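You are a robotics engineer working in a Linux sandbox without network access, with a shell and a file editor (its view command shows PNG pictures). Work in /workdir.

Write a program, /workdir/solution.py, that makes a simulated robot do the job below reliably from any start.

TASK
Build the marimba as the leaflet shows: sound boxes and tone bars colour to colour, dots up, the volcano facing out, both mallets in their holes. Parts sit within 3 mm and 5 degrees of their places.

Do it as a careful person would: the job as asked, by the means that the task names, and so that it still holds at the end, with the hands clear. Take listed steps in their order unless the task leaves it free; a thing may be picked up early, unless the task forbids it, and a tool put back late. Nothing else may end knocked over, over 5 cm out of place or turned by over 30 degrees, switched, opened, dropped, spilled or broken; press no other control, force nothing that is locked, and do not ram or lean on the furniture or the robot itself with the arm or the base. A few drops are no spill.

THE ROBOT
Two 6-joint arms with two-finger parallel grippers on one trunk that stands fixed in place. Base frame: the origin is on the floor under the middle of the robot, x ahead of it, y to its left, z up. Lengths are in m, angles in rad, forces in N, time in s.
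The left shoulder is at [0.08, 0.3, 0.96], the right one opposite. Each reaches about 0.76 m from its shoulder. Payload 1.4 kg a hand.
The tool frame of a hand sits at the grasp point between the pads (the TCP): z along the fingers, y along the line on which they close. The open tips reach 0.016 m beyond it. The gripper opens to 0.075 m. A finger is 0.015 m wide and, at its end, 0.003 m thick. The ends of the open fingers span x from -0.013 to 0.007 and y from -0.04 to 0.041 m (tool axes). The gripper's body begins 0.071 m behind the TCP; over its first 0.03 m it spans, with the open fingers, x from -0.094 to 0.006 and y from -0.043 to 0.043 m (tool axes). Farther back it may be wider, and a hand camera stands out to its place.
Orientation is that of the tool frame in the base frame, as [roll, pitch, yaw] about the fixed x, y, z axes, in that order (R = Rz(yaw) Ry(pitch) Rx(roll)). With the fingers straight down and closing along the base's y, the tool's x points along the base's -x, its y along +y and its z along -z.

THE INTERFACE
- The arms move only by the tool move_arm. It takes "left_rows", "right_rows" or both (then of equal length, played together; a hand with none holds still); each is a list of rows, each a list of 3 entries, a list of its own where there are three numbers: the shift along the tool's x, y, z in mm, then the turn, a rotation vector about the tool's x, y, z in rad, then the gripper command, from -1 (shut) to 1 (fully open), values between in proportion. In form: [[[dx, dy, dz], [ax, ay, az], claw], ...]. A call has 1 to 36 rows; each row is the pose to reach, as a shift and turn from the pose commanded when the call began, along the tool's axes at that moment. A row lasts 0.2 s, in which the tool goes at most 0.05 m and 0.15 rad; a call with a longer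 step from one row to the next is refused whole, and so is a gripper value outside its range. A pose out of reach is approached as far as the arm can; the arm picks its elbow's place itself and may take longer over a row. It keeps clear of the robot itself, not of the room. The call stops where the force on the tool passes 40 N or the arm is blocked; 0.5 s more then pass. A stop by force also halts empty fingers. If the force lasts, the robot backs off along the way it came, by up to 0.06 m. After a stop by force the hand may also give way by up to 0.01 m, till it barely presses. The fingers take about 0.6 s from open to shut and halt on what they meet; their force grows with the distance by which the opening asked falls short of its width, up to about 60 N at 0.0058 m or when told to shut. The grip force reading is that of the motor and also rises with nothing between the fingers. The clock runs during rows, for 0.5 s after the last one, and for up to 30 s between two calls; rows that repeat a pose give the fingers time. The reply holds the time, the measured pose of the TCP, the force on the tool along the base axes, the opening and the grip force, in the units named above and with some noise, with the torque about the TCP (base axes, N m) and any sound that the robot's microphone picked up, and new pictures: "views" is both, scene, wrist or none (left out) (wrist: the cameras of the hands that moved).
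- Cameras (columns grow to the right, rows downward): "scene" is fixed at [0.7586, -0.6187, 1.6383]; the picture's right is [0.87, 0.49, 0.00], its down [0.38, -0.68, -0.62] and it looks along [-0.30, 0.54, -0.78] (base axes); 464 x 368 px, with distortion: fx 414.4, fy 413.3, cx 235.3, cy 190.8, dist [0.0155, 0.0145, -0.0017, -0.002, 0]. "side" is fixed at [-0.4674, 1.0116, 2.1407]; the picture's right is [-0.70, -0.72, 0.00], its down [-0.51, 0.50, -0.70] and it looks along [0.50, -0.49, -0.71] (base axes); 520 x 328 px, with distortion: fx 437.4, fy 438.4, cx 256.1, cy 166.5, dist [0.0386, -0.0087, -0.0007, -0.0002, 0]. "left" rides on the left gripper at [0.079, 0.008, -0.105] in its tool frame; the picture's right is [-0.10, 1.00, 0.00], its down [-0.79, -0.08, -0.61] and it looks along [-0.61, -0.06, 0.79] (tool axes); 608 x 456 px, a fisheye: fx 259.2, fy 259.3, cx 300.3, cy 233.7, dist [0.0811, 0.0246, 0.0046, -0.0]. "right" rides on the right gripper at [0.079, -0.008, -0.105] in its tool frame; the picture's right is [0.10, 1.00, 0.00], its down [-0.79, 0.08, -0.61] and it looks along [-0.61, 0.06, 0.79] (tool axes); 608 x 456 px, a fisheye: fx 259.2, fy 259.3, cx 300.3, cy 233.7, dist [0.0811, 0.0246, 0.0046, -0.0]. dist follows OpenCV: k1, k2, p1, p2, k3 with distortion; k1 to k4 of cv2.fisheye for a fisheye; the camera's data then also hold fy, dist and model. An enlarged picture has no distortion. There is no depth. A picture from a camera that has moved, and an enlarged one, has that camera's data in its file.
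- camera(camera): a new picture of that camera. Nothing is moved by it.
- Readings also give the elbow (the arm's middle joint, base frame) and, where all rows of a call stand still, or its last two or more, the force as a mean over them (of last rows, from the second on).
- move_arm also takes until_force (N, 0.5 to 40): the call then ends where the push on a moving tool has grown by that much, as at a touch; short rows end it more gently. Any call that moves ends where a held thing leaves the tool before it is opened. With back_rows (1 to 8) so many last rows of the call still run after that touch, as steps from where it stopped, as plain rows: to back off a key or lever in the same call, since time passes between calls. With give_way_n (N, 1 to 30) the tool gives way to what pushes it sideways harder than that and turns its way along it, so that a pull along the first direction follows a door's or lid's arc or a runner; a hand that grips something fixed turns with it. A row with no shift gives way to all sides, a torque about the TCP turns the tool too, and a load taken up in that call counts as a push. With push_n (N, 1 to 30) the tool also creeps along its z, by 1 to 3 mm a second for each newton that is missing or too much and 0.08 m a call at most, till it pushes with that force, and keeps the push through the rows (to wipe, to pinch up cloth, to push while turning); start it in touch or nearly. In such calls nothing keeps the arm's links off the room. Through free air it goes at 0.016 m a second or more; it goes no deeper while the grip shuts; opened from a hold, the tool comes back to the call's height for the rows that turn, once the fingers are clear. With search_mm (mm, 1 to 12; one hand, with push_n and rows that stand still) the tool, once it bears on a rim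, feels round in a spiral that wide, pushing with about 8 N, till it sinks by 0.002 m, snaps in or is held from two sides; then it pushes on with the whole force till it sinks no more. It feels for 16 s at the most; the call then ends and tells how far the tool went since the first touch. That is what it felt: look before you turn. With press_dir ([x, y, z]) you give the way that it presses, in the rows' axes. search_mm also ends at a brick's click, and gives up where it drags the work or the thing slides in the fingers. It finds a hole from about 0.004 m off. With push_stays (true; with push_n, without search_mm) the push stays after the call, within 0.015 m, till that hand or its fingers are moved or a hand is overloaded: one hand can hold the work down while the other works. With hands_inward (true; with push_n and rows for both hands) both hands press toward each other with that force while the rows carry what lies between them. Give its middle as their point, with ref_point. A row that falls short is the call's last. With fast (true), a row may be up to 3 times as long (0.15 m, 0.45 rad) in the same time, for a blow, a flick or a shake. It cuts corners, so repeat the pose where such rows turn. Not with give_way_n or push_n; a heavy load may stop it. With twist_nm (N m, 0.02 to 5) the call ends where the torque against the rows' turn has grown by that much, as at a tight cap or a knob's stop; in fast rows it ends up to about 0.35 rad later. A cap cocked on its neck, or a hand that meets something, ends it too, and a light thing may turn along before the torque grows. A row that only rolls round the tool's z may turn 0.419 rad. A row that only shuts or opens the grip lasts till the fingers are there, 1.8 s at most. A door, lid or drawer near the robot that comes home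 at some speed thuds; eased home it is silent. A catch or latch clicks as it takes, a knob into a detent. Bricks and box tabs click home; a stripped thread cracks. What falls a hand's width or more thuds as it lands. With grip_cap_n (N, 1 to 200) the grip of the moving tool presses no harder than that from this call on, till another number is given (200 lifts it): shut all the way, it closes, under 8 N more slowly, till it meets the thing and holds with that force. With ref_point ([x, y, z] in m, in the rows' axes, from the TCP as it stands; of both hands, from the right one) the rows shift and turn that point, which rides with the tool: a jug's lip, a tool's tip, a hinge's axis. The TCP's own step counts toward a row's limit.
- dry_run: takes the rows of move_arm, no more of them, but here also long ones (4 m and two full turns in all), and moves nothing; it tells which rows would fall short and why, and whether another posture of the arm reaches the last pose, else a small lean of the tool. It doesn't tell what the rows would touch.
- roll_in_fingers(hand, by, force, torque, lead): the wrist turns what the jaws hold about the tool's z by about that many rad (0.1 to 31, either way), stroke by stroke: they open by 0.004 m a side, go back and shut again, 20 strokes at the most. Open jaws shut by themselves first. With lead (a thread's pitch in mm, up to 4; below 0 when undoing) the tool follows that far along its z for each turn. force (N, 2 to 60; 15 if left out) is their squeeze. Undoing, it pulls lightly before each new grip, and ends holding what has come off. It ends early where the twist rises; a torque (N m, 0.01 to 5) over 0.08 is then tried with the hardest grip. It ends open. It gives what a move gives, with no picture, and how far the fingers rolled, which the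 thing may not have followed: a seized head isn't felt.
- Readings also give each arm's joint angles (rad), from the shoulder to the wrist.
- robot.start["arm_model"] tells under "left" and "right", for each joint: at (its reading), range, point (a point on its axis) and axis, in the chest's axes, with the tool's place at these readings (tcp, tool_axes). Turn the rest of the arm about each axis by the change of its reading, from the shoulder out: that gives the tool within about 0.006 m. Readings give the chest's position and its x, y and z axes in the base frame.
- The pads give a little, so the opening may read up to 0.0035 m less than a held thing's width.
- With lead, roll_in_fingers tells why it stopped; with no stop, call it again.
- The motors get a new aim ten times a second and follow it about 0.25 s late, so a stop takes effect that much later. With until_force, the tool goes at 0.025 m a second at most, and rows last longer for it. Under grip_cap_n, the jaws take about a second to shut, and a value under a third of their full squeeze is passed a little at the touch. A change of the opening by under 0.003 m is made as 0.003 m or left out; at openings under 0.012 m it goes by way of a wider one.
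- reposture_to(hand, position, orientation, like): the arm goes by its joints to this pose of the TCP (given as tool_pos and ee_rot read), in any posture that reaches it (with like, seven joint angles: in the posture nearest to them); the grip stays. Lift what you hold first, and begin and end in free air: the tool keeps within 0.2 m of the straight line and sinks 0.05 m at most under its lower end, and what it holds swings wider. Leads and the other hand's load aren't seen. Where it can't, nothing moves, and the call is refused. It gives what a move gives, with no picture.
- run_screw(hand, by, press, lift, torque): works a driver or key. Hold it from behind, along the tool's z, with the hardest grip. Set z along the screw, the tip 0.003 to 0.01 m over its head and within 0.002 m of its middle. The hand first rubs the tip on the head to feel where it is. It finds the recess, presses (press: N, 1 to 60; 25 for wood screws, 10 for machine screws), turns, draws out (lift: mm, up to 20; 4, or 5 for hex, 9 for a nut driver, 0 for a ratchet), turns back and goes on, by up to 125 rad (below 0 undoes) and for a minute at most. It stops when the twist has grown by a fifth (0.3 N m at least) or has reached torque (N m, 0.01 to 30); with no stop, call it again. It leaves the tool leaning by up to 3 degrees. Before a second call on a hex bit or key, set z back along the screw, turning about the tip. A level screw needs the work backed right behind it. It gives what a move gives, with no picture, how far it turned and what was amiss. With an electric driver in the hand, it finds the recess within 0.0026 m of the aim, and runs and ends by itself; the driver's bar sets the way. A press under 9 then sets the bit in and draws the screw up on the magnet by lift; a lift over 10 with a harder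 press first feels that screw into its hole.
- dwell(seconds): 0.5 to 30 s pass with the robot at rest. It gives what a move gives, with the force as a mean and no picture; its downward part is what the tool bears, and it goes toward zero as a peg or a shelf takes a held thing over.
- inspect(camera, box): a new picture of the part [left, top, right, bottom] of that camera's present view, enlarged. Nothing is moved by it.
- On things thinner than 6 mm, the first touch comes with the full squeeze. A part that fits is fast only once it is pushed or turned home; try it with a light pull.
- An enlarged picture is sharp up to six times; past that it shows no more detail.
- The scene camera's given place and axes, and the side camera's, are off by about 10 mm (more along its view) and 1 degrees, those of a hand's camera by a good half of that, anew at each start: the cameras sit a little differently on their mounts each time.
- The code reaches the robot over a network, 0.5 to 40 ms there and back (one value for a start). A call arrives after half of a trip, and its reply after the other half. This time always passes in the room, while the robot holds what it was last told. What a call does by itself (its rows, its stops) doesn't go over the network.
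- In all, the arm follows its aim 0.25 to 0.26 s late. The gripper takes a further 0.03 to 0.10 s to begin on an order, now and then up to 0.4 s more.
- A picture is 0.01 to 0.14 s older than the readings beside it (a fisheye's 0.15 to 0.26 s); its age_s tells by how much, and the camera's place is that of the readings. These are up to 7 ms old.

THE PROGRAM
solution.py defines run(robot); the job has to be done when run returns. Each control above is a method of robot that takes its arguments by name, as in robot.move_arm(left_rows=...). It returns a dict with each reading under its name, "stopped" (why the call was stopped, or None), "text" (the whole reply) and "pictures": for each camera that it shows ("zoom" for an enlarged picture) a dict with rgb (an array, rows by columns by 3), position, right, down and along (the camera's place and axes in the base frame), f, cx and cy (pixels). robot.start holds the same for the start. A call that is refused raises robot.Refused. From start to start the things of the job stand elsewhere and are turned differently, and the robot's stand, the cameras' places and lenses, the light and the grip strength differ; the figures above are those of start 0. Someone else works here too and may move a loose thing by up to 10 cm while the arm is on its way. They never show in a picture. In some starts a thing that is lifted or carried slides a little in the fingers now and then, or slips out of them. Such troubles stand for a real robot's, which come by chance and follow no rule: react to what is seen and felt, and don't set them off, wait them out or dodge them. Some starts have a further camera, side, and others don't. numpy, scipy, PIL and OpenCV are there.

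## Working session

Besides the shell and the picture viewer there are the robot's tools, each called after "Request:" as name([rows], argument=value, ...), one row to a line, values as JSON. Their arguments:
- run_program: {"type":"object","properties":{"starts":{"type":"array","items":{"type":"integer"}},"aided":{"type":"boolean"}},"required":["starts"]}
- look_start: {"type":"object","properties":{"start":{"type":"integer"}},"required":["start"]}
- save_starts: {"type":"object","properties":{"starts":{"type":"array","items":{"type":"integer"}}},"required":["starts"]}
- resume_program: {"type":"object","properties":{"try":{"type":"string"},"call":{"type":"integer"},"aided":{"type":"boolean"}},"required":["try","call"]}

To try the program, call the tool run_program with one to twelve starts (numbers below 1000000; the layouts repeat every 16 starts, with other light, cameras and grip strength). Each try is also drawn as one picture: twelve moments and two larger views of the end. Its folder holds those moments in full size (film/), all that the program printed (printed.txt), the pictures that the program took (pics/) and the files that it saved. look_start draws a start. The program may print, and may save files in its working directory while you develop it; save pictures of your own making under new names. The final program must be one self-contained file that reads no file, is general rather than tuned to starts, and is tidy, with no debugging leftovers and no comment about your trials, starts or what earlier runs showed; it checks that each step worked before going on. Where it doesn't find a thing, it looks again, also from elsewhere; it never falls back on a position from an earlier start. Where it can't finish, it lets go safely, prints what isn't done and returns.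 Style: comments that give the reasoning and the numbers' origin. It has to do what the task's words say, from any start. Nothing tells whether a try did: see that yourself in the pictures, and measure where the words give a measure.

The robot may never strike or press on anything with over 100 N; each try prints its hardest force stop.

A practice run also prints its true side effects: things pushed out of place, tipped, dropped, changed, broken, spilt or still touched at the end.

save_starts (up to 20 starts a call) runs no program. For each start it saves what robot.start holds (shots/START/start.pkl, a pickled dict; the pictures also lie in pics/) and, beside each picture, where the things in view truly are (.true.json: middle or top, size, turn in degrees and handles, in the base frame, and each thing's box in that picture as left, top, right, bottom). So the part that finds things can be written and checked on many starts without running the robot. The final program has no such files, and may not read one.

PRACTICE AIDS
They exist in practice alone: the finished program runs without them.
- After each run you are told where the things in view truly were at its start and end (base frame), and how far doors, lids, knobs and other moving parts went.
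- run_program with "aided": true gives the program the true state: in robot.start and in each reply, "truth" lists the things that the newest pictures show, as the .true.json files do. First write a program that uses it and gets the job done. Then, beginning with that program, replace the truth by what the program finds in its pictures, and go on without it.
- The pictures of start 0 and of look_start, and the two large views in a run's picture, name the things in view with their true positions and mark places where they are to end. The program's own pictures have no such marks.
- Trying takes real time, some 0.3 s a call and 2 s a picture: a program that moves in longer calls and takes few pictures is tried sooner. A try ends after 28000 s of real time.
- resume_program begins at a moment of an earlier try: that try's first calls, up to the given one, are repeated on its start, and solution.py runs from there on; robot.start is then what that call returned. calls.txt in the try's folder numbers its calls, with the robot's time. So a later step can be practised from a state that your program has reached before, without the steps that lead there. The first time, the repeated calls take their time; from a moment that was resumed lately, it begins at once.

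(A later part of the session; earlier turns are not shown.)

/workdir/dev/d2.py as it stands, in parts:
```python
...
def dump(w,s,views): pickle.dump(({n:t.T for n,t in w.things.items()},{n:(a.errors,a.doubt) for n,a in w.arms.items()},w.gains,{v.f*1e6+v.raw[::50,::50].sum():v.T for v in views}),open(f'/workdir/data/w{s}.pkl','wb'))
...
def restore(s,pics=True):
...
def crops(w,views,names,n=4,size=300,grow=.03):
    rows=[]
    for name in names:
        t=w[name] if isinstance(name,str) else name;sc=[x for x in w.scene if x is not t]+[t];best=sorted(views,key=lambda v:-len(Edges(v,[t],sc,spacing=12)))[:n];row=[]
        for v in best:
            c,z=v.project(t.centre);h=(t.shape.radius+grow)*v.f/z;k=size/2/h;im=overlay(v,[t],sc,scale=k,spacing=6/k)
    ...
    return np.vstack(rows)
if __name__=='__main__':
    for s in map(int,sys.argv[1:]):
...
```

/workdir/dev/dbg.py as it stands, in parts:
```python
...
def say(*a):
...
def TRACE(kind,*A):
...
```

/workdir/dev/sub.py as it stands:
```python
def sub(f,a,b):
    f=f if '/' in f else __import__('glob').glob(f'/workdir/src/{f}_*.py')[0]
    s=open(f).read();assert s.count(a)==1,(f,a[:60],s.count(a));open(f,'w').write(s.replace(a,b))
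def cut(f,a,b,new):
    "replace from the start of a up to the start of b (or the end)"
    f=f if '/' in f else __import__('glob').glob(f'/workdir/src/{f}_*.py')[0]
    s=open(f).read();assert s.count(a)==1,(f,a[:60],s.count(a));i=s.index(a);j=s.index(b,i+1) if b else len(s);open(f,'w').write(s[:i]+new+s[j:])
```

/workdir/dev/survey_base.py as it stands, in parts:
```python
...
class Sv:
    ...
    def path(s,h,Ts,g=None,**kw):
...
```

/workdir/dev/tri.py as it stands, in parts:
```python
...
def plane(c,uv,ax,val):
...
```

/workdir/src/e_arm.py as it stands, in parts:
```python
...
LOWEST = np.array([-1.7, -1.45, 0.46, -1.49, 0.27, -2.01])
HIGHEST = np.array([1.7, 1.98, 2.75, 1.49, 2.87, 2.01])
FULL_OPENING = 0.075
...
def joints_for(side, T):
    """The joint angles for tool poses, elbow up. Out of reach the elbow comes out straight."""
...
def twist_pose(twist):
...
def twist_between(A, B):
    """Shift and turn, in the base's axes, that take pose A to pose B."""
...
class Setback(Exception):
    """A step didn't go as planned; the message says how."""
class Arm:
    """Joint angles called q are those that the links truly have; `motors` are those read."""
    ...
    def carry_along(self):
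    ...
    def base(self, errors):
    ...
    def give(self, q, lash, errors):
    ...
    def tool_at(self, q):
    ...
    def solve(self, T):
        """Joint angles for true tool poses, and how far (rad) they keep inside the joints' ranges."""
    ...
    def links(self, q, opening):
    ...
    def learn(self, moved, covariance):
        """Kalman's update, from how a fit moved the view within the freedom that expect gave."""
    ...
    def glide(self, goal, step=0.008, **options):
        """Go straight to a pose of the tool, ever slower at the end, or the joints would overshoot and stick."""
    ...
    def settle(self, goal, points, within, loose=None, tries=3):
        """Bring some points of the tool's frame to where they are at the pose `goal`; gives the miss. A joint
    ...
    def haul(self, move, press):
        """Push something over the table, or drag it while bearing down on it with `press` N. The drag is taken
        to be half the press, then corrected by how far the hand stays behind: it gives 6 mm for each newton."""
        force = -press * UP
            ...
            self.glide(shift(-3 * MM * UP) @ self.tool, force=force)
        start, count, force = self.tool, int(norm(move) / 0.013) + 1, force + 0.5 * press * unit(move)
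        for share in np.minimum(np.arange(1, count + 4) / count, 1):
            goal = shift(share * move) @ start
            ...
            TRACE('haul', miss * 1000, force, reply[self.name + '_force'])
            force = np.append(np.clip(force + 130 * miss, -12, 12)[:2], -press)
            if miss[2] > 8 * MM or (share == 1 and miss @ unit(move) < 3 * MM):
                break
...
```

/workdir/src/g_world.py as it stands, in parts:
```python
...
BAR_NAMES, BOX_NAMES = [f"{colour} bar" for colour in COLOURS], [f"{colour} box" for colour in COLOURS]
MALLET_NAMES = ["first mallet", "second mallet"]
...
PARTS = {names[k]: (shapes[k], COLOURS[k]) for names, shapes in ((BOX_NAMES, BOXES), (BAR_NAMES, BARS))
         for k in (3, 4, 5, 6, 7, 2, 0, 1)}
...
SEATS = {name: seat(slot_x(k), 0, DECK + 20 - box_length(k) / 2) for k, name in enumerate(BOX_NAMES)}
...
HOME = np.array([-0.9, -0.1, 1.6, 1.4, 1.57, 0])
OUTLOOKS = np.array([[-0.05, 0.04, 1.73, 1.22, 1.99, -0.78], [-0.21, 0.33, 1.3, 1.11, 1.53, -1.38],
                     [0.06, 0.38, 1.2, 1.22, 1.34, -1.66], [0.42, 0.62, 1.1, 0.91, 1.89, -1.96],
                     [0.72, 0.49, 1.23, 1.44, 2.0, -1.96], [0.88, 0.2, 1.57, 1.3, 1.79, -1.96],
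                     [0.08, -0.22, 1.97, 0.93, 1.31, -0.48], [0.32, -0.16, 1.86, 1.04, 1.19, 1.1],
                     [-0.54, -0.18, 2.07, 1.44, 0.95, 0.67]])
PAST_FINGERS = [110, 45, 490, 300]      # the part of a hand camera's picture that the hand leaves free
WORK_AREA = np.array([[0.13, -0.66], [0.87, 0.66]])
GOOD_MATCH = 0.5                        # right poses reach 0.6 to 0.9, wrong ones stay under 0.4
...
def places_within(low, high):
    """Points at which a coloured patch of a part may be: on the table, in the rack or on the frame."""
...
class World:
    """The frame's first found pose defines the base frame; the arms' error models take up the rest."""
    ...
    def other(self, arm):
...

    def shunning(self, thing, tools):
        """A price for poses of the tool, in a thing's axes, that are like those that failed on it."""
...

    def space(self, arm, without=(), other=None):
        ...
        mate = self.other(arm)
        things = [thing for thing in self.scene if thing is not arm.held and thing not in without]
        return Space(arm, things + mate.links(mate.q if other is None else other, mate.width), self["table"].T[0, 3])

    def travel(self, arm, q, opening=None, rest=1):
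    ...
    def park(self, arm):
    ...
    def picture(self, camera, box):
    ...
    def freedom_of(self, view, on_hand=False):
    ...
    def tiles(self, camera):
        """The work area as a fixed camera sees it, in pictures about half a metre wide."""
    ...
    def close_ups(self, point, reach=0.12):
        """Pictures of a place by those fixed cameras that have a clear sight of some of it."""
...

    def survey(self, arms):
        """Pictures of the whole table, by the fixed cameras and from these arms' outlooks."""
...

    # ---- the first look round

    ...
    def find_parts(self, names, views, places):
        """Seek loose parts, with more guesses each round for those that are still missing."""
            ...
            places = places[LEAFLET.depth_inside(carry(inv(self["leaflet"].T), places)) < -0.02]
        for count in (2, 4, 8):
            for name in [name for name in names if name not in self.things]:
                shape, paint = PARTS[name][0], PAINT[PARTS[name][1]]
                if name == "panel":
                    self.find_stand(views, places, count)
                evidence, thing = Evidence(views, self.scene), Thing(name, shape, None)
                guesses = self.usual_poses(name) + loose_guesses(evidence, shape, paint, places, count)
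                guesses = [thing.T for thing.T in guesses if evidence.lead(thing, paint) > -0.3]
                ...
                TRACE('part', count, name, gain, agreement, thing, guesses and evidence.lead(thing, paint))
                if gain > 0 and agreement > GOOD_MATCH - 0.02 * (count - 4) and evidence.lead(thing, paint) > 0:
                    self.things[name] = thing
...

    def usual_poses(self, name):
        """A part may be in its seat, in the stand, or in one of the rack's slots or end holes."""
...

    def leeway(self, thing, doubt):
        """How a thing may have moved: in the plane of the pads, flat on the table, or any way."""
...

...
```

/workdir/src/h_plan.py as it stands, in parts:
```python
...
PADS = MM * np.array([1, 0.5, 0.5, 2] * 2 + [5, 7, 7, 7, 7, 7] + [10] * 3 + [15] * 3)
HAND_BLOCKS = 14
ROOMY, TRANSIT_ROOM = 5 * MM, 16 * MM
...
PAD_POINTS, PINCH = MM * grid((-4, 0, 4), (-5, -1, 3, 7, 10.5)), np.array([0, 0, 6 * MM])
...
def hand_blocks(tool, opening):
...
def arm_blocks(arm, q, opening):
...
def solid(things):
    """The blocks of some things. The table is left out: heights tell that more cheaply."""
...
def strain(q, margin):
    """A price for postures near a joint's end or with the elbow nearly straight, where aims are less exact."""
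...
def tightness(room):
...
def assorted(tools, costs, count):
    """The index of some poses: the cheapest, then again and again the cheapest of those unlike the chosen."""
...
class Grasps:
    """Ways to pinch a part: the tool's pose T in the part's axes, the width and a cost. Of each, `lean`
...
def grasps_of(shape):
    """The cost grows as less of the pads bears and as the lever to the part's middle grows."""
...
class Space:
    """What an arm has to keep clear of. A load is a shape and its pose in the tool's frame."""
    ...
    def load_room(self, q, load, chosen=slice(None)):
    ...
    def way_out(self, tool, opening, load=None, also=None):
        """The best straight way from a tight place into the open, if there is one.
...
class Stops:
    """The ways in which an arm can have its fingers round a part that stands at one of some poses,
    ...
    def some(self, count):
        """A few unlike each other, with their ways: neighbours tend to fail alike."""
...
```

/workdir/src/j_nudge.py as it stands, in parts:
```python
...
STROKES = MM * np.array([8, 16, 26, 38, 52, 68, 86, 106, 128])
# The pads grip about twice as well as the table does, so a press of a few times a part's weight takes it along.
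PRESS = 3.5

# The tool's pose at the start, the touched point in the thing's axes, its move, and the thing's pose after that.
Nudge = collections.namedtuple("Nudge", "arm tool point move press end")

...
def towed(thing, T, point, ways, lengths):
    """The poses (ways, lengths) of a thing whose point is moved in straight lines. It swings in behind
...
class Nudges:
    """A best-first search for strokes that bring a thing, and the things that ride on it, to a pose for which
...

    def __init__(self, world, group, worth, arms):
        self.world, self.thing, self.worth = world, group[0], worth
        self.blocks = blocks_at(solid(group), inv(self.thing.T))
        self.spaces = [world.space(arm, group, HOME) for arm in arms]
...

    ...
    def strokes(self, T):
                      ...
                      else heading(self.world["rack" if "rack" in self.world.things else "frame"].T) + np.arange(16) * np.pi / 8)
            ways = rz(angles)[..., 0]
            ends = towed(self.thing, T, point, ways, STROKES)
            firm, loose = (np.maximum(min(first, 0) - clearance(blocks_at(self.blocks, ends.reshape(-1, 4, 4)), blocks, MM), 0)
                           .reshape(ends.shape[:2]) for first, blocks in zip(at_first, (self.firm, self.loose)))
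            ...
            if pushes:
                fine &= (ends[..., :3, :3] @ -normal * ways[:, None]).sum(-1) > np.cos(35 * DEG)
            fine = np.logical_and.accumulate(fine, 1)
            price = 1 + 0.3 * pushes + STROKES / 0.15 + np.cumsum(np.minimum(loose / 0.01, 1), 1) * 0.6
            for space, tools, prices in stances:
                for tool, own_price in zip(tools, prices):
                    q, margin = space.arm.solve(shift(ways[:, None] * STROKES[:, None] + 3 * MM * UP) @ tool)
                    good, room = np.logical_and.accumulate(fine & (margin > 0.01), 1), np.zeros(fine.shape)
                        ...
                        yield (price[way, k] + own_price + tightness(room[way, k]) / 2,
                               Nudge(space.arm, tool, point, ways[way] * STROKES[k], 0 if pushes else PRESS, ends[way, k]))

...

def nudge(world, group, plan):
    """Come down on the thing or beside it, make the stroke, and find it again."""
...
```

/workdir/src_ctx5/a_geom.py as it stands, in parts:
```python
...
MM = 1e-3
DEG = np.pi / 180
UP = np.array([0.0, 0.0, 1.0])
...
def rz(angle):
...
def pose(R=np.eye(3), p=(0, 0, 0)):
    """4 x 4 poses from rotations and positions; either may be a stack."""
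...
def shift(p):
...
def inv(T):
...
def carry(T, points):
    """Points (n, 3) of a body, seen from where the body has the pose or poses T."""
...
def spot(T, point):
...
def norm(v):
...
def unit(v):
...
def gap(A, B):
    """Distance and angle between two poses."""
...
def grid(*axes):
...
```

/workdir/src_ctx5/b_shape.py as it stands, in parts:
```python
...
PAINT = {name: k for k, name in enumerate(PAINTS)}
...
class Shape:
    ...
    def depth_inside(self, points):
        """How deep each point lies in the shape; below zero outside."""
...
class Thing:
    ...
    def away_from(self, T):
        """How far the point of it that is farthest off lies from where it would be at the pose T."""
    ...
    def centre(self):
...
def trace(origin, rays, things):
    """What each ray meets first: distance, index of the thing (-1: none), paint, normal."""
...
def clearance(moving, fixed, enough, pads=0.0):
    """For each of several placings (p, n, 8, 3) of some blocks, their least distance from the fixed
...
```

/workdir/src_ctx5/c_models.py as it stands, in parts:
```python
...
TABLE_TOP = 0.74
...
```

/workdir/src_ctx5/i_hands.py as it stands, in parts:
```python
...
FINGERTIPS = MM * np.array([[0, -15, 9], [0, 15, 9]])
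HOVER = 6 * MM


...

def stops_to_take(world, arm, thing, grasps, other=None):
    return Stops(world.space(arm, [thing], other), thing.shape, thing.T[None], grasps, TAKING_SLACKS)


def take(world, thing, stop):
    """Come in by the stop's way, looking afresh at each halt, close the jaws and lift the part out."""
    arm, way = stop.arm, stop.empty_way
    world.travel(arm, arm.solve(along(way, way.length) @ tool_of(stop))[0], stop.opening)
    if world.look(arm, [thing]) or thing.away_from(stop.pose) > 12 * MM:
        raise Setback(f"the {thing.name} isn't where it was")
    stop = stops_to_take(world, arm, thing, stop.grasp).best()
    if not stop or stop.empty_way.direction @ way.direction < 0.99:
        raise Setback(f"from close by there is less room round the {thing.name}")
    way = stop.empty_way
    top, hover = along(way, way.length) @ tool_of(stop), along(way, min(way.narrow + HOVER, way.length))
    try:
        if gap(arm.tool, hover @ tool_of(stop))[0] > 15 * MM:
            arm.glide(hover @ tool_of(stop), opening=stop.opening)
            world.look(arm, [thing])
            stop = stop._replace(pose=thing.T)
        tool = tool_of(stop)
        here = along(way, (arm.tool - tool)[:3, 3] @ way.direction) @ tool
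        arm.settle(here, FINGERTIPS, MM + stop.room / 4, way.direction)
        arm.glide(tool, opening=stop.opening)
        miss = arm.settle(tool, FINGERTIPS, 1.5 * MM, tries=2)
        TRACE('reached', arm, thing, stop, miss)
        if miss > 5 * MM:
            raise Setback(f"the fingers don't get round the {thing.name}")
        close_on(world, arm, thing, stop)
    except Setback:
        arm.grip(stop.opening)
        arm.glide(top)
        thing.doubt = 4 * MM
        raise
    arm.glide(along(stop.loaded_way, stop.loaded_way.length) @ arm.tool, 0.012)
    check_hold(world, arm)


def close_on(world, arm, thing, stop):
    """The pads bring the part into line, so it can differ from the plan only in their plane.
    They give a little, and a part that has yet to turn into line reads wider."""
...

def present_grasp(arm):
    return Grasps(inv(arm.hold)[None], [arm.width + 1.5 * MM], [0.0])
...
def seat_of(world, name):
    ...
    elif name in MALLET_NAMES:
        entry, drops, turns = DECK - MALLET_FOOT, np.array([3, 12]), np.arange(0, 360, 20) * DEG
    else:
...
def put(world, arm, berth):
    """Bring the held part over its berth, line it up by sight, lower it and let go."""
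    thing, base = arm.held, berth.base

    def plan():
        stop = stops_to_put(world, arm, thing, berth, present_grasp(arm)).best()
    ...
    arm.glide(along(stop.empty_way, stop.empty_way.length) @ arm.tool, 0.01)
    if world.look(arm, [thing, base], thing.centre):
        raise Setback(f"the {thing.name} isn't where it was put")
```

```bash
cd /workdir && export OMP_NUM_THREADS=1 && PYTHONPATH=dev python - <<'E'
from sub import *
# ---------------- world
sub('g','''        things = [thing for thing in self.scene if thing is not arm.held and thing not in without]
        return Space(arm, things + mate.links(mate.q if other is None else other, mate.width), self["table"].T[0, 3])
''','''        links = mate.links(mate.q if other is None else other, mate.width)
        for link in links if mate.held and other is None else ():
            link.T = mate.held.T @ inv(mate.tool @ mate.hold) @ link.T     # the hand is where its load was seen
        things = [thing for thing in self.scene if thing is not arm.held and thing not in without]
        return Space(arm, things + links, self["table"].T[0, 3])
''')
sub('g','''    def shunning(self''','''    def group(self, thing):
        """A thing, and those that go along when it slides."""
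        if thing.name == "frame":
            return [thing] + [self[name] for name in self.seated]
        panel = self.things.get("panel")
        stands = thing.name == "stand" and panel and norm(spot(thing.T @ IN_STAND, PANEL.middle) - panel.centre) < 0.03
        return [thing, panel] if stands and not self.holder(panel) else [thing]

    def is_home(self, name):
        """Whether a part sits in its seat, to within what the task allows."""
        if name not in self.things or self.holder(self[name]):
            return False
        thing, home = self[name], self["frame"].T @ SEATS[name]
        R = home[:3, :3].T @ thing.T[:3, :3]
        along = 1 if name in MALLET_NAMES else R[0, 0] if name == "panel" else abs(R[0, 0])
        return norm(thing.centre - spot(home, thing.shape.middle)) < 3 * MM and min(along, R[2, 2]) > np.cos(5 * DEG)

    def shunning(self''')
cut('g','    def survey(self','    # ---- the first look round','''    def survey(self):
        """Pictures of the whole table, by the fixed cameras and from the arms' outlooks. A low hand rises first."""
        for arm in self.arms.values():
            if arm.tool[2, 3] < 1:
                rise = shift(np.outer(np.linspace(0, 1.02 - arm.tool[2, 3], 6)[1:], UP)) @ arm.tool
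                arm.follow(np.clip(arm.solve(rise)[0], arm.lowest, arm.highest))
        for arm in self.arms.values():
            self.park(arm)
        views = [view for camera in ("scene", "side") if camera in self.robot.start["pictures"] for view in self.tiles(camera)]
        for arm in self.arms.values():
            for q in OUTLOOKS:
                self.travel(arm, q, FULL_OPENING)
                views.append(self.picture(arm.name, PAST_FINGERS))
            self.park(arm)
        return views

''')
sub('g','''        for name in names:
            self.things.pop(name, None)
''','''        before = {name: [self.things.pop(name).T] for name in names if name in self.things}
''')
sub('g','''                shape, paint = PARTS[name][0], PAINT[PARTS[name][1]]
                if name == "panel":
''','''                # A bar whose dot isn't found may lie on it.
                shape, paint = PARTS[name][0], PAINT["bar" if count == 16 and name in BAR_NAMES else PARTS[name][1]]
                if name == "panel" and name not in before:
''')
sub('g','for count in (2, 4, 8):','for count in (2, 4, 8, 16) if before else (2, 4, 8):')
sub('g','guesses = self.usual_poses(name) + loose_guesses','guesses = before.get(name, []) + self.usual_poses(name) + loose_guesses')
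sub('g','GOOD_MATCH - 0.02 * (count - 4) and','GOOD_MATCH - 0.02 * (min(count, 8) - 4) and')
cut('g','    def leeway(self',None,'''    def leeway(self, thing, doubt, arm):
        """How a thing may have moved: in the plane of this arm's pads, flat on the table, or any way."""
        turn = doubt / min(thing.shape.radius, 0.15)
        if arm.held is thing:
            return Freedom([thing], thing.T @ inv(arm.hold) @ shift(PINCH), (doubt, 0.3 * MM, doubt), (0.008, turn, 0.008))
        level = lain_down(thing) if thing.name in PARTS else thing.T
        if level is not None and thing.away_from(level) < 0.1 * MM:
            return sliding(self.group(thing) if thing.name == "frame" else [thing], doubt, turn)
        return Freedom([thing], shift(thing.centre), doubt, turn)

    def look(self, arm, wanted=(), close_up=None):
        """A picture by an arm's camera (and close-ups of a place by the fixed ones) corrects the arm and all
        that it shows, together. What doesn't fit becomes a suspect; for a wanted thing that is a setback."""
        views = [self.picture(arm.name, PAST_FINGERS)] + ([] if close_up is None else self.close_ups(close_up))
        eye, scene = self.freedom_of(views[0]), self.scene
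        arm.carry_along()
        eye.members += [arm.held] if arm.held else []
        shown = [thing for thing in scene if thing.name not in ("table", "trunk", "leaflet")]
        counts = sum(np.bincount(Edges(view, shown, scene, 12).owner, minlength=len(scene)) for view in views)
        sought = [thing for thing in shown if thing in wanted
                  or counts[scene.index(thing)] > 8 and thing.name not in self.suspects]
        own = {thing: self.leeway(thing, thing.doubt, arm) for thing in sought if thing.name not in self.seated}
        freedoms = [eye, *own.values()] + [Freedom([view], shift(close_up), 1.2 * MM, 0.001) for view in views[1:]]
        if sought:
            fit_finely(views, sought, scene, freedoms, (8, 4), 400)
        for thing in (thing for thing in wanted if thing in own):
            agreement = match(views, thing, scene)[0]
            for doubt, enough in ((3 * MM, 0.75), (10 * MM, 0.55), (25 * MM, 0.4)):
                if agreement < enough and (doubt < 20 * MM or thing is arm.held):
                    before = [(member, member.T) for member in own[thing].members]
                    fit(views, [thing], scene, [self.leeway(thing, doubt, arm)])
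                    found = match(views, thing, scene)[0]
                    if found > agreement + 0.02 + 6 * doubt:
                        agreement = found
                    else:
                        for member, member.T in before:
                            pass
        if sought:
            covariance = fit_finely(views, sought, scene, freedoms, (4, 2), 400)
            scores = dict(zip(sought, matches(views, sought, scene)))
            if arm.held:
                arm.hold = inv(views[0].riders[2].T) @ arm.held.T
            if sum((score - 0.4) * count for thing, (score, count) in scores.items() if thing is not arm.held) > 0:
                arm.learn(eye.moved, covariance[:6, :6])
            for thing, (score, count) in scores.items():
                if is_amiss(thing, score, count, views, scene, thing in wanted):
                    self.suspects.add(thing.name)
                elif count > 60:
                    self.suspects.discard(thing.name)
                    thing.doubt = max(thing.doubt / 2, 0.4 * MM if thing.name == "frame" else MM)
            arm.carry_along()
            TRACE('look', arm, views, sought, scores, eye, own, wanted)
        for thing in wanted:
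            if thing.name in self.suspects:
                raise Setback(f"the {thing.name} isn't where it should be")
        return views

    def track(self, thing, views, reach):
        """Find a thing again that has slid to within `reach` of where it is believed to be."""
        group = self.group(thing)
        scene, lead = [other for other in self.scene if other not in group], max(group, key=lambda member: member.shape.radius)
        offsets, before = np.linspace(-1, 1, 9 + 4 * int(reach / 0.05)), lead.T
        x, y, turn = grid(offsets * reach, offsets * reach, offsets * min(1.5 * reach / lead.shape.radius, 1)).T
        poses = pose(rz(turn), lead.centre + np.c_[x, y, 0 * x]) @ shift(-lead.centre) @ before
        evidence = Evidence(views, scene)
        choose(lead, [before] + flat_guesses(evidence, lead.shape, poses, 3, reach / len(offsets)), views, evidence, scene, True)
        for member in group:
            member.T, member.doubt = member.T if member is lead else lead.T @ inv(before) @ member.T, 3 * MM

    def outlooks_on(self, places):
        """The free arms' outlooks that show some places best, three for each place."""
        options, chosen = [(arm, q) for arm in self.arms.values() if not arm.held for q in OUTLOOKS], set()
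        fixed = [thing for thing in self.scene if thing.name not in self.suspects]
        for place in places:
            points, worth = place + grid(*[(-0.06, -0.02, 0.02, 0.06)] * 2, [0]), []
            for arm, q in options:
                lens = arm.tool_at(q) @ arm.lens
                sight = points - lens[:3, 3]
                ahead = unit(sight) @ lens[:3, :3] @ unit((0, -0.3, 1)) > 0.8
                worth.append((ahead & (trace(lens[:3, 3], unit(sight), fixed)[0] > norm(sight) - 0.02)) @ (1 / norm(sight)))
            chosen |= set(np.argsort(worth)[-3:])
        return [options[k] for k in sorted(chosen)]

    def review(self, everywhere=False):
        """Look for the suspects from elsewhere: near where they were, or else all over the table."""
        names = [name for name in [*self.things, *PARTS] if name in self.suspects or name not in self.things]
        names = [name for name in dict.fromkeys(names) if not self.holder(self.things.get(name, self))]
        everywhere |= any(name not in self.things for name in names)
        places = [] if everywhere else [self[name].centre for name in names]
        places = [place if place[2] < TABLE_TOP + 0.16 else np.append(place[:2], TABLE_TOP + 0.05) for place in places]
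        for arm in self.arms.values():
            self.park(arm)
        views = ([view for camera in self.mounts for view in self.tiles(camera)] if everywhere
                 else [view for place in places for view in self.close_ups(place, 0.2)])
        options = [(arm, q) for arm in self.arms.values() if not arm.held for q in OUTLOOKS]
        for arm, q in options if everywhere else self.outlooks_on(places):
            self.park(self.other(arm))
            self.travel(arm, q, FULL_OPENING)
            views += self.look(arm)
        names += [name for name in self.suspects - set(names) if everywhere and not self.holder(self[name])]
        for name in names:
            if name not in PARTS:
                self.track(self[name], views, 0.11)
        self.seated -= set(names)
        near = [places_within(place[:2] - 0.17, place[:2] + 0.17) for place in places] or [places_within(*WORK_AREA)]
        missing = self.find_parts([name for name in PARTS if name in names], views, np.vstack(near))
        self.suspects -= set(names)
        self.seated |= {name for name in names if name in PARTS and self.is_home(name)}
        TRACE('reviewed', names, 'everywhere' if everywhere else 'near', 'missing', missing)
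        if missing and not everywhere:
            self.review(True)
        elif missing:
            raise Setback(f"the {missing[0]} isn't in sight")


def is_amiss(thing, agreement, count, views, scene, wanted):
    """Edges fade in shadow and gloss, so where they agree poorly the colours have a say. A part in its
    true place gains 1 to 4 in log odds, and one that is gone loses as much."""
    if count < (25 if wanted else 50) or agreement > GOOD_MATCH + 0.05:
        return False
    total, seen = Evidence(views, [other for other in scene if other is not thing]).score(thing.shape, thing.T[None], 600)[:, 0]
    TRACE('doubt', thing.name, agreement, count, total / (seen + 2))
    return agreement + 0.12 * total / (seen + 2) < (0.36 if wanted else 0.2)
''')
# ---------------- nudge
sub('j','''# The pads grip about twice as well as the table does, so a press of a few times a part's weight takes it along.
PRESS = 3.5
''','''# A press (N) that stands out from the joints' friction, and the share of a drag that a bar and other things follow.
PRESS, BAR_FOLLOWS, OTHER_FOLLOWS = 5, 0.5, 0.8
''')
sub('j','"arm tool point move press end"','"arm tool point move press follows end"')
sub('j','''    def __init__(self, world, group, worth, arms):
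        self.world, self.thing, self.worth = world, group[0], worth
''','''    def __init__(self, world, thing, worth, arms):
        self.world, self.thing, self.worth, group = world, thing, worth, world.group(thing)
''')
sub('j','''            ways = rz(angles)[..., 0]
            ends = towed(self.thing, T, point, ways, STROKES)
''','''            ways, follows = rz(angles)[..., 0], 1 if pushes else BAR_FOLLOWS if self.thing.shape in BARS else OTHER_FOLLOWS
            ends = towed(self.thing, T, point, ways, follows * STROKES)
''')
sub('j','''np.cos(35 * DEG)
''','''np.cos(35 * DEG)
            else:
                below = spot(T, point) + ways[:, None] * (STROKES[:, None] + 4 * MM) - 4 * MM * UP
                below = np.einsum("wkij,wkj->wki", inv(ends)[..., :3, :3], below - ends[..., :3, 3])
                fine &= self.thing.shape.depth_inside(below.reshape(-1, 3)).reshape(fine.shape) > 0
''')
sub('j','0 if pushes else PRESS, ends[way, k]))','0 if pushes else PRESS, follows, ends[way, k]))')
cut('j','def nudge(world',None,'''def nudge(world, thing, plan):
    """Come down on the thing or beside it, make the stroke, and find it again."""
    arm, planned = plan.arm, thing.T
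    world.attempt = thing, inv(planned) @ plan.tool
    world.park(world.other(arm))
    world.travel(arm, arm.solve(shift(0.03 * UP) @ plan.tool)[0], None if arm.held else 0.0)
    world.look(arm, [thing] + [arm.held] * bool(arm.held), thing.centre)
    if thing.away_from(planned) > 10 * MM:
        raise Setback(f"the {thing.name} isn't quite where it was")
    tool = shift(spot(thing.T, plan.point) - spot(planned, plan.point)) @ plan.tool
    arm.glide(shift(HOVER * UP) @ tool)
    arm.settle(tool, FINGERTIPS, 2 * MM, UP)
    arm.glide(tool)
    slack, before = 0 if plan.press else 6 * MM, thing.T
    went = arm.haul(plan.move + slack * unit(plan.move), plan.press)
    end = towed(thing, before, plan.point, unit(went[None]), plan.follows * np.array([max(norm(went) - slack, 0)]))[0, 0]
    for member in world.group(thing):
        member.T = end @ inv(before) @ member.T
    world.suspects.add(thing.name)
    arm.glide(shift(0.03 * UP - slack * unit(went)) @ arm.tool)
    world.track(thing, [world.picture(arm.name, PAST_FINGERS)] + world.close_ups(thing.centre, thing.shape.radius + 0.06),
                norm(went) / 3 + 0.01)
    world.look(arm, [thing], thing.centre)
    TRACE('nudged', thing, before, plan.end)
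    if thing.away_from(before) < 0.3 * norm(carry(plan.end, thing.shape.hull) - carry(planned, thing.shape.hull)).max():
        raise Setback(f"the {thing.name} hardly moved")


def grasp_prices(world, lead, shape, poses, slacks, without=()):
    """A function that tells, for poses of `lead`, the price of the best grasp on a part that goes along
    with it from one of `poses`. Only some of the grasps are tried that the things in between leave free."""
    grasps, group = grasps_of(shape).leaning(LEANS[:3]), world.group(lead)
    tools = (poses[:, None] @ (grasps.T @ grasps.lean)).reshape(-1, 4, 4)
    steep = np.nonzero(tools[:, 2, 2] < -0.4)[0]
    tools, grasps = tools[steep], grasps[steep % len(grasps)]
    blocks = hand_blocks(tools, grasps.width + slacks[0])
    room = (blocks[..., 2].min(-1) - TABLE_TOP - PADS[:HAND_BLOCKS]).min(-1)
    around = [thing for thing in group if thing.shape is not shape]
    if around:
        room[room > 0] = clearance(blocks[room > 0], solid(around), ROOMY, PADS[:HAND_BLOCKS])
    chosen = assorted(tools, np.where(room > 0, grasps.cost + tightness(room), np.inf), 110)
    grasps = Grasps(inv(lead.T) @ tools[chosen], grasps.width[chosen], (grasps.cost + bool(around) * tightness(room))[chosen])
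    spaces = [world.space(arm, group + list(without), HOME) for arm in world.arms.values()]

    def prices(leads):
        least = np.full(len(leads), np.inf)
        for stops in (Stops(space, shape, leads, grasps, slacks[[0, 2]]) for space in spaces):
            np.minimum.at(least, stops.place, stops.cost)
        return least

    return prices
''')
sub('e','''        for share in np.minimum(np.arange(1, count + 4) / count, 1):''','''        for share in np.minimum(np.arange(1, count + 7) / count, 1):''')
sub('e','-12, 12)[:2]','-16, 16)[:2]')
sub('e','0.5 * press * unit(move)','0.4 * press * unit(move)')
sub('e','to be half the press','to be 0.4 of the press')
sub('e','miss @ unit(move) < 3 * MM','miss @ unit(move) < 4 * MM')
# ---------------- hands
sub('i','HOVER = 6 * MM\n','HOVER, LEANS = 6 * MM, np.array([0, -0.15, 0.15, -0.3, 0.3])\n')
cut('i','def stops_to_take(','def present_grasp(','''def stops_to_take(world, arm, thing, grasps, other=None):
    space = world.space(arm, [thing], other)
    return Stops(space, thing.shape, thing.T[None], grasps, TAKING_SLACKS, lifts=not world.holder(thing))


def take(world, thing, stop):
    world.park(world.other(stop.arm))
    stop = reach_round(world, thing, stop)
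    stop.arm.glide(along(stop.loaded_way, stop.loaded_way.length) @ stop.arm.tool, 0.012)
    check_hold(world, stop.arm)


def reach_round(world, thing, stop):
    """Come in by the stop's way, looking afresh at each halt, and close the jaws."""
    arm, way, world.attempt = stop.arm, stop.empty_way, (thing, stop.grasp.T[0])
    world.travel(arm, arm.solve(along(way, way.length) @ tool_of(stop))[0], stop.opening)
    world.look(arm, [thing])
    planned, stop = stop, stops_to_take(world, arm, thing, stop.grasp).best()
    if not stop or thing.away_from(planned.pose) > 15 * MM:
        world.attempt = None
        raise Setback(f"from close by the {thing.name} lies otherwise")
    if stop.empty_way.direction @ way.direction < 0.99:
        world.travel(arm, arm.solve(along(stop.empty_way, stop.empty_way.length) @ tool_of(stop))[0], stop.opening)
    way = stop.empty_way
    top, hover = along(way, way.length) @ tool_of(stop), along(way, min(way.narrow + HOVER, way.length))
    try:
        if gap(arm.tool, hover @ tool_of(stop))[0] > 15 * MM:
            arm.glide(hover @ tool_of(stop), opening=stop.opening)
            world.look(arm, [thing])
            stop = stop._replace(pose=thing.T)
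        tool = tool_of(stop)
        here = along(way, (arm.tool - tool)[:3, 3] @ way.direction) @ tool
        arm.settle(here, FINGERTIPS, MM + stop.room / 4, way.direction)
        arm.glide(tool, opening=stop.opening)
        miss = arm.settle(tool, FINGERTIPS, 1.5 * MM, tries=2)
        TRACE('reached', arm, thing, stop, miss)
        if miss > 5 * MM:
            raise Setback(f"the fingers don't get round the {thing.name}")
        close_on(world, arm, thing, stop)
    except Setback:
        thing.doubt = 4 * MM
        arm.grip(stop.opening)
        arm.glide(top)
        raise
    return stop


def close_on(world, arm, thing, stop):
    """The pads bring the part into line, so it can differ from the plan only in their plane.
    They give a little, and a part that has yet to turn into line reads wider."""
    width, leaning = stop.grasp.width[0], gap(np.eye(4), stop.grasp.lean[0])[1]
    off = twist_between(np.eye(4), inv(arm.tool) @ tool_of(stop)) * [1, 0, 1, 0, 1, 0]
    arm.grip(0)
    TRACE('closed', arm, thing, width)
    if not -4 * MM < arm.width - width < 2.5 * MM + 0.03 * leaning:
        raise Setback(f"the jaws don't hold the {thing.name} as planned")
    world.other(arm).held = None if world.holder(thing) else world.other(arm).held
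    arm.held, arm.hold, thing.doubt = thing, twist_pose(off) @ inv(stop.grasp.T[0]), 2 * MM
    arm.carry_along()
    world.seated.discard(thing.name)


def check_hold(world, arm, also=(), close_up=None):
    if arm.width < 3 * MM:
        raise Setback(f"the {arm.held.name} slipped out of the fingers")
    world.look(arm, [arm.held, *also], close_up)


''')
sub('i','''entry, drops, turns = DECK - MALLET_FOOT, np.array([3, 12]), np''','''entry, drops, turns = DECK - MALLET_FOOT, np.array([4, 16, 30]), np''')
sub('i','''    thing, base = arm.held, berth.base

''','''    thing, base, world.attempt = arm.held, berth.base, (arm.held, inv(arm.hold))
    world.park(world.other(arm))

''')
cut('i','''    if world.look(arm, [thing, base], thing.centre):''',None,'''    world.look(arm, [thing, base], thing.centre)
    TRACE('put', thing, base.T @ SEATS[thing.name])
    if not world.is_home(thing.name):
        raise Setback(f"the {thing.name} hasn't gone home")
    world.seated.add(thing.name)


def lay_down(world, arm):
    """Lay the held part where the table is clear and it is easy to take again, a bar with its dot up."""
    thing, shape, grasp, space = arm.held, arm.held.shape, present_grasp(arm), world.space(arm, other=HOME)
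    world.park(world.other(arm))
    lying = np.array([Rotation.align_vectors([-UP], [side])[0].as_matrix() for side in shape.sides])
    places = grid(np.arange(space.edge + 0.09, 0.62, 0.03), -arm.side * np.arange(0, 0.58, 0.03), [0])
    poses = pose((rz(np.arange(12) * 30 * DEG)[:, None] @ lying).reshape(-1, 3, 3), places[:, None]).reshape(-1, 4, 4)
    poses = poses @ shift(-shape.middle)
    poses[:, 2, 3] += TABLE_TOP - carry(poses, shape.hull)[..., 2].min(1)
    poses = poses[arm.solve(shift(0.02 * UP) @ poses @ grasp.T)[1] > 0]
    room, (x, y, _) = clearance(blocks_at(shape.blocks, poses), space.fixed, 0.05), spot(poses, shape.middle).T
    prices = 5 * (1 - room / 0.05) ** 2 + np.hypot(x - 0.4, np.abs(y) - 0.4) / 0.2 + (shape in BARS) * 2 * (1 - poses[:, 2, 2])
    for drop in MM * np.array([2, 12, 25, 45]):
        stop = Stops(space, shape, shift(drop * UP) @ poses[room > 0.01], grasp, TAKING_SLACKS, prices[room > 0.01]).best()
        if stop:
            break
    else:
        raise Setback(f"there is no room to lay the {thing.name} down")
    world.travel(arm, arm.solve(along(stop.loaded_way, stop.loaded_way.length) @ tool_of(stop))[0])
    arm.glide(tool_of(stop))
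    arm.grip(stop.opening)
    arm.held, thing.T, thing.doubt = None, shift(-drop * UP) @ stop.pose, 4 * MM + drop / 4
    arm.glide(along(stop.empty_way, stop.empty_way.length) @ arm.tool, 0.01)
    world.look(arm, [thing], thing.centre)


# ---- from hand to hand

Meeting = collections.namedtuple("Meeting", "giver q grasp cost")


@functools.cache
def offers(side):
    """Poses of the tool that an arm holds with ease in the space over the table that both arms reach."""
    rng, count = np.random.default_rng(0), 60000
    T = pose(Rotation.random(count, rng).as_matrix(), rng.uniform((0.25, -0.14, 0.88), (0.5, 0.14, 1.1), (count, 3)))
    q = joints_for(side, T)
    return T[(np.minimum(q - LOWEST, HIGHEST - q).min(-1) > 0.1) & (T[:, 2, 2] < 0)]


def crowding(grasp, others):
    """A price for how near two hands, their jaws a little open, come to each other on one part."""
    room = clearance(hand_blocks(others.T, others.width + 14 * MM), hand_blocks(grasp.T[0], grasp.width[0] + 10 * MM),
                     0.016, PADS[:HAND_BLOCKS])
    return np.where(room > 4 * MM, 2 * (1 - room / 0.016) ** 2, np.inf)


def meeting(world, giver, thing, given, taken):
    """Where an arm can hold out a part so that the other can take it, and both can draw back; low, in case it drops."""
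    arms, tools = (giver, world.other(giver)), offers(giver.side)
    tools = np.array([tools, tools @ inv(given.T[0]) @ taken.T[0]])
    tools = tools[:, (arms[1].solve(tools[1])[1] > 0.04) & (tools[1, :, 2, 2] < 0.05)]
    solved = [arm.solve(np.array([own, own @ shift((0, 0, -0.05)), shift(0.025 * UP) @ own])) for arm, own in zip(arms, tools)]
    cost = (tools[0, :, 2, 3] - 0.88) / 0.2 + sum(np.where(margin.min(0) > 0.03, strain(q, margin).mean(0), np.inf) for q, margin in solved)
    order = np.argsort(cost)[:min(np.isfinite(cost).sum(), 60)]
    if not len(order):
        return None
    (q, p), widths = (q[:2, order] for q, _ in solved), (given.width[0] + 10 * MM, taken.width[0] + 14 * MM)
    spaces = [world.space(arm, [thing], HOME) for arm in arms]
    room = [space.room(k, width, 0.03) for space, own, width in zip(spaces, (q, p), widths) for k in own]
    room.append(spaces[0].load_room(q[0], (thing.shape, inv(given.T[0]))) * 2)
    blocks = [arm_blocks(arm, own[0], width) for arm, own, width in zip(arms, (q, p), widths)]
    room += [clearance(own[:, HAND_BLOCKS:], other, 0.03, PADS[HAND_BLOCKS:]) for own, other in (blocks, blocks[::-1])]
    room = np.min(room, 0)
    cost = np.where(room > 0.012, cost[order] + (1 - room / 0.03) ** 2, np.inf)
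    return Meeting(giver, q[0, cost.argmin()], taken, cost.min()) if np.isfinite(cost.min()) else None


def hand_over(world, plan):
    giver, taker, thing = plan.giver, world.other(plan.giver), plan.giver.held
    world.attempt = thing, plan.grasp.T[0]
    world.park(taker)
    world.travel(giver, plan.q)
    check_hold(world, giver)
    stop, opening = stops_to_take(world, taker, thing, plan.grasp).best(), giver.width + 12 * MM
    if not stop:
        raise Setback(f"the {taker.name} hand can't get at the {thing.name}")
    thing.doubt = 3 * MM
    reach_round(world, thing, stop)
    giver.grip(opening)
    way = world.space(giver, [thing]).way_out(giver.tool, opening, also=solid([thing]))
    giver.glide(along(way, way.length) @ giver.tool if way else giver.tool @ shift((0, 0, -0.04)), 0.01)
    world.park(giver)
    check_hold(world, taker)
''')
E
cat > src/k_task.py <<'E'
# ======================================================================================
# The job
# ======================================================================================

# The leaflet's steps after the frame. Within a step the order is free.
STEPS = [BOX_NAMES[:4], BOX_NAMES[4:], ["panel"], BAR_NAMES[:4], BAR_NAMES[4:], MALLET_NAMES]
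HANDOVER_PRICE, FAIR_PRICE = 1.5, 9

# How a part gets to its seat: the stop at which it is taken (None if it is in hand), and the handovers on the way.
Plan = collections.namedtuple("Plan", "cost start meetings")


def usable_grasps(world, thing):
    grasps = grasps_of(thing.shape)
    return Grasps(grasps.T, grasps.width, grasps.cost + world.shunning(thing, grasps.T))


def takings(world, arm, thing):
    return stops_to_take(world, arm, thing, usable_grasps(world, thing).leaning(LEANS), HOME)


def joined(stops):
    return Grasps(*(np.concatenate([getattr(stop.grasp, column) for stop in stops]) for column in ("T", "width", "cost", "number")))


def plan_for(world, thing):
    """The cheapest way to the seat: in one grasp, or from hand to hand once or twice. None if there is none."""
    holder, berth, grasps = world.holder(thing), seat_of(world, thing.name), usable_grasps(world, thing)
    takes = {} if holder else {arm: takings(world, arm, thing) for arm in world.arms.values()}
    if not holder and not any(takes.values()):
        return None
    puts = {arm: stops_to_put(world, arm, thing, berth, grasps, HOME) for arm in world.arms.values()}
    plans = [Plan(np.inf, None, [])]
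    if holder:
        held = present_grasp(holder)
        stop = stops_to_put(world, holder, thing, berth, held, HOME).best()
        plans += [Plan(stop.cost + world.shunning(thing, held.T)[0], None, [])] if stop else []
    for arm, take_at in takes.items():
        both, i, j = np.intersect1d(take_at.grasps.number, puts[arm].grasps.number, return_indices=True)
        for k in assorted(grasps.T[both], take_at.cost[i] + puts[arm].cost[j] - grasps.cost[both], 20):
            if take_at[i[k]] and puts[arm][j[k]]:
                plans.append(Plan(take_at[i[k]].cost + puts[arm][j[k]].cost - grasps.cost[both[k]], take_at[i[k]], []))
    best = min(plans, key=lambda plan: plan.cost)
    if best.cost < HANDOVER_PRICE + 1:
        return best
    firsts = ([(holder, None, held, 0)] if holder else
              [(arm, stop, stop.grasp, stop.cost) for arm, stops in takes.items() for stop in stops.some(12)])
    lasts = {arm: stops.some(24) for arm, stops in puts.items()}
    middles, chains = grasps[assorted(grasps.T, grasps.cost, 90)], []
    onward = {arm: np.array([crowding(stop.grasp, middles) + stop.cost for stop in stops]) for arm, stops in lasts.items()}
    for arm, start, grasp, cost in firsts:
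        stops = lasts[world.other(arm)]
        for stop, price in zip(stops, crowding(grasp, joined(stops)) if stops else ()):
            chains.append((cost + HANDOVER_PRICE + price + stop.cost, arm, start, [grasp, stop.grasp]))
        if lasts[arm]:
            prices = cost + 2 * HANDOVER_PRICE + crowding(grasp, middles) + middles.cost + onward[arm]
            chains += [(prices[last, k], arm, start, [grasp, middles[[k]], lasts[arm][last].grasp])
                       for last, k in zip(*np.nonzero(prices <= np.sort(prices, None)[:60].max()))]
    known = {}
    for cost, arm, start, chain_ in sorted(chains, key=lambda entry: entry[0]):
        if cost + 0.6 >= best.cost or len(known) > (25 if np.isfinite(best.cost) else 150):
            break
        meetings = []
        for giver, given, taken in zip((arm, world.other(arm)), chain_, chain_[1:]):
            key = giver.name, given.number[0], taken.number[0], given is not chain_[0]
            if all(meetings) and key not in known:
                known[key] = meeting(world, giver, thing, given, taken)
            meetings.append(known.get(key))
        if all(meetings) and cost + sum(each.cost for each in meetings) < best.cost:
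            best = Plan(cost + sum(each.cost for each in meetings), start, meetings)
    return best if np.isfinite(best.cost) else None


def best_taking(world, thing):
    stops = [takings(world, arm, thing).best() for arm in world.arms.values()]
    return min(filter(None, stops), key=lambda stop: stop.cost, default=None)


class Job:
    def __init__(self, robot):
        self.world, self.first_poses = World(robot), {}

    def due(self):
        """The parts that are still to be fitted in the earliest step that has any."""
        return next(filter(None, ([name for name in step if name not in self.world.seated] for step in STEPS)), [])

    def strayed(self, thing, poses):
        """How far furniture is from where it was before it was nudged, as a share of the 5 cm or 30 degrees allowed."""
        first = self.first_poses.get(thing.name, thing.T)
        turn = (poses @ inv(first))[..., :2, 0]
        return np.maximum(norm(spot(poses, thing.shape.middle) - spot(first, thing.shape.middle)) / 0.05,
                          np.abs(np.arctan2(turn[..., 1], turn[..., 0])) / (30 * DEG))

    def try_nudge(self, thing, worth, rounds):
        plan = Nudges(self.world, thing, worth, list(self.world.arms.values())).first(rounds)
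        if plan:
            self.first_poses.setdefault(thing.name, thing.T)
            TRACE('do', 'nudge', thing, plan)
            nudge(self.world, thing, plan)
        return bool(plan)

    def set_aside(self, thing):
        stop = best_taking(self.world, thing)
        if stop:
            TRACE('do', 'aside', thing, stop)
            take(self.world, thing, stop)
            lay_down(self.world, stop.arm)
        return bool(stop)

    def make_way(self, thing, rounds):
        """Do one thing toward a part that can't be fitted as matters stand: bring its seat within
        reach, take away a part that hinders the grasp, or nudge it. Gives whether anything was done."""
        world, frame, berth = self.world, self.world["frame"], seat_of(self.world, thing.name)
        if not any(stops_to_put(world, arm, thing, berth, grasps_of(thing.shape), HOME).best() for arm in world.arms.values()):
            prices = grasp_prices(world, frame, thing.shape, frame.T @ berth.poses[-2:], LEAVING_SLACKS)
            return self.try_nudge(frame, lambda poses: np.where(self.strayed(frame, poses) < 0.85, 2 * prices(poses), np.inf), 2)
        near = [other for other in world.scene if other.name in PARTS and other is not thing and other.name not in world.seated
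                and other.shape is not MALLET and clearance(solid([other])[None], solid([thing]), 0.07)[0] < 0.07]
        now, *freed = [grasp_prices(world, thing, thing.shape, thing.T[None], TAKING_SLACKS, without)(thing.T[None])[0]
                       for without in [[]] + [[other] for other in near]]
        on_top = [other.centre[2] > thing.centre[2] + 5 * MM and clearance(solid([other])[None], solid([thing]), 4 * MM)[0] < 4 * MM
                  and lain_down(other) is None for other in near]
        for k in np.argsort(freed):
            if (freed[k] < min(now - 1, 3) or on_top[k]) and self.set_aside(near[k]):
                return True
        lead = world["stand"] if "stand" in world.things and thing in world.group(world["stand"]) else thing
        prices = grasp_prices(world, lead, thing.shape, thing.T[None], TAKING_SLACKS)
        return self.try_nudge(lead, lambda poses: 1.5 * prices(poses) + 2 * (lead is not thing) * (self.strayed(lead, poses) > 0.75), rounds)

    def step(self):
        """One move toward the goal, chosen afresh from how things stand. Gives False when nothing is left to do."""
        world, due = self.world, self.due()
        for arm in world.arms.values():
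            if arm.held:
                plan = arm.held.name in due and plan_for(world, arm.held)
                TRACE('do', 'held', arm.held, plan)
                if not plan:
                    lay_down(world, arm)
                elif plan.meetings:
                    hand_over(world, plan.meetings[0])
                else:
                    put(world, arm, seat_of(world, arm.held.name))
                return True
        stand = world.things.get("stand")
        if stand and len(world.group(stand)) == 1 and self.strayed(stand, stand.T) > 0.8:
            if self.try_nudge(stand, lambda poses: np.where(self.strayed(stand, poses) < 0.6, 3 * self.strayed(stand, poses), np.inf), 10):
                return True
        plans = {}
        for name in due:
            plans[name] = plan_for(world, world[name])
            if plans[name] and plans[name].cost < FAIR_PRICE:
                break
        else:
            for rounds in (4, 40):
                if any(self.make_way(world[name], rounds) for name in due):
                    return True
        if not any(plans.values()):
            if due:
                raise Setback(f"the {due[0]} can't be reached")
            return False
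        name = min(filter(plans.get, plans), key=lambda name: plans[name].cost)
        TRACE('do', 'take', world[name], plans[name])
        take(world, world[name], plans[name].start)
        return True
E
cat > dev/kinsim.py <<'E'
"offline run of the job's logic with a perfect robot and no pictures"
from d2 import *
import traceback
L=lib.__dict__;OUT=[];T0=time.time();ROWS=[0]
def tr(kind,*A):
    if kind=='do':
        what,t,p=A;n=t.name.replace(' box','B').replace(' bar','b').replace(' mallet','M')
        if what=='take': OUT.append(f'| {n} {p.start.arm.name[0].upper()}{p.cost:.1f}')
        elif what=='held': OUT.append('lay' if not p else 'H' if p.meetings else f'p{p.cost:.1f}')
        elif what=='aside': OUT.append(f'| ASIDE {n}')
        else: OUT.append(f'| {"drag" if p.press else "push"}{"*" if p.arm.held else ""} {n} {p.arm.name[0].upper()}({p.move[0]*1000:.0f},{p.move[1]*1000:.0f})')
    elif kind=='search' and (A[1]>4 or not np.isfinite(A[3])): OUT.append(f'<{A[0]} {A[1]} {A[3]}>')
L['TRACE']=tr
def follow(s,path,opening=None,rest=1,force=0):
    ROWS[0]+=len(path)+3.5;s.lash=np.zeros(6);m=path[-1]
    for _ in range(3): m=path[-1]-s.give(m,s.lash,s.errors)
    s.motors=m
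    if opening is not None and not s.held: s.width=s.opening=float(opening)
    s.carry_along()
def grip(s,o): s.opening=s.width=o if o else s.want-1.5*MM
def haul(s,move,press): s.follow([s.solve(shift(move)@s.tool)[0]]);return move
Arm.follow=follow;Arm.grip=grip;Arm.haul=haul;Arm.settle=lambda s,goal,*a,**k:(s.follow([s.solve(goal)[0]]) if len(a)<3 else 0,0)[1]
_close=close_on
def close(w,arm,t,stop): arm.want=stop.grasp.width[0];_close(w,arm,t,stop)
L['close_on']=close
def look(s,arm,wanted=(),close_up=None): s.suspects.clear();return []
World.look=look;World.track=lambda *a:0;World.picture=lambda *a:0;World.close_ups=lambda *a:[]
def simulate(s):
    global T0
    OUT.clear();ROWS[0]=0;T0=time.time();w,_=restore(s,False);job=Job(w.robot);job.world=w
    for a in w.arms.values(): a.follow([HOME],.075)
    bad=0
    for k in range(130):
        try:
            w.attempt=None
            if not job.step(): break
        except Setback as e:
            OUT.append(f'!!{e}');bad+=1
            if w.attempt: w.failures.append(w.attempt)
            if bad>4 or "can't be reached" in str(e): break
        except Exception: traceback.print_exc();break
    print(f'L{s} seated {len(w.seated)} {time.time()-T0:.0f}s sim {ROWS[0]*.2:.0f}s',' '.join(OUT),flush=True);pickle.dump({n:t.T for n,t in w.things.items()},open(f'/tmp/end{s}.pkl','wb'));return job
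if __name__=='__main__':
    for s in map(int,sys.argv[1:]): simulate(s)
E
timeout 500 python dev/kinsim.py 7
```

```text
L7 seated 19 71s sim 657s | redB R1.9 p1.1 | orangeB L0.5 p0.2 | yellowB R2.3 p0.4 | greenB L2.3 H p0.3 | blueB L0.4 p0.3 | purpleB L2.3 H p0.3 | pinkB R0.4 p0.3 | drag tealB R(1,-106) | tealB R4.3 H p0.3 | panel L0.3 p0.2 | redb L0.7 p0.1 | orangeb R1.0 p0.3 | yellowb L0.8 p0.1 | greenb R1.1 p0.3 | blueb R1.0 p0.1 | purpleb R4.9 H H p0.2 | pinkb L1.3 p0.6 | push tealb L(-35,15) | push tealb L(-38,1) | tealb L1.2 p0.3 | firstM R0.9 p0.2 | secondM R0.4 p0.2
```

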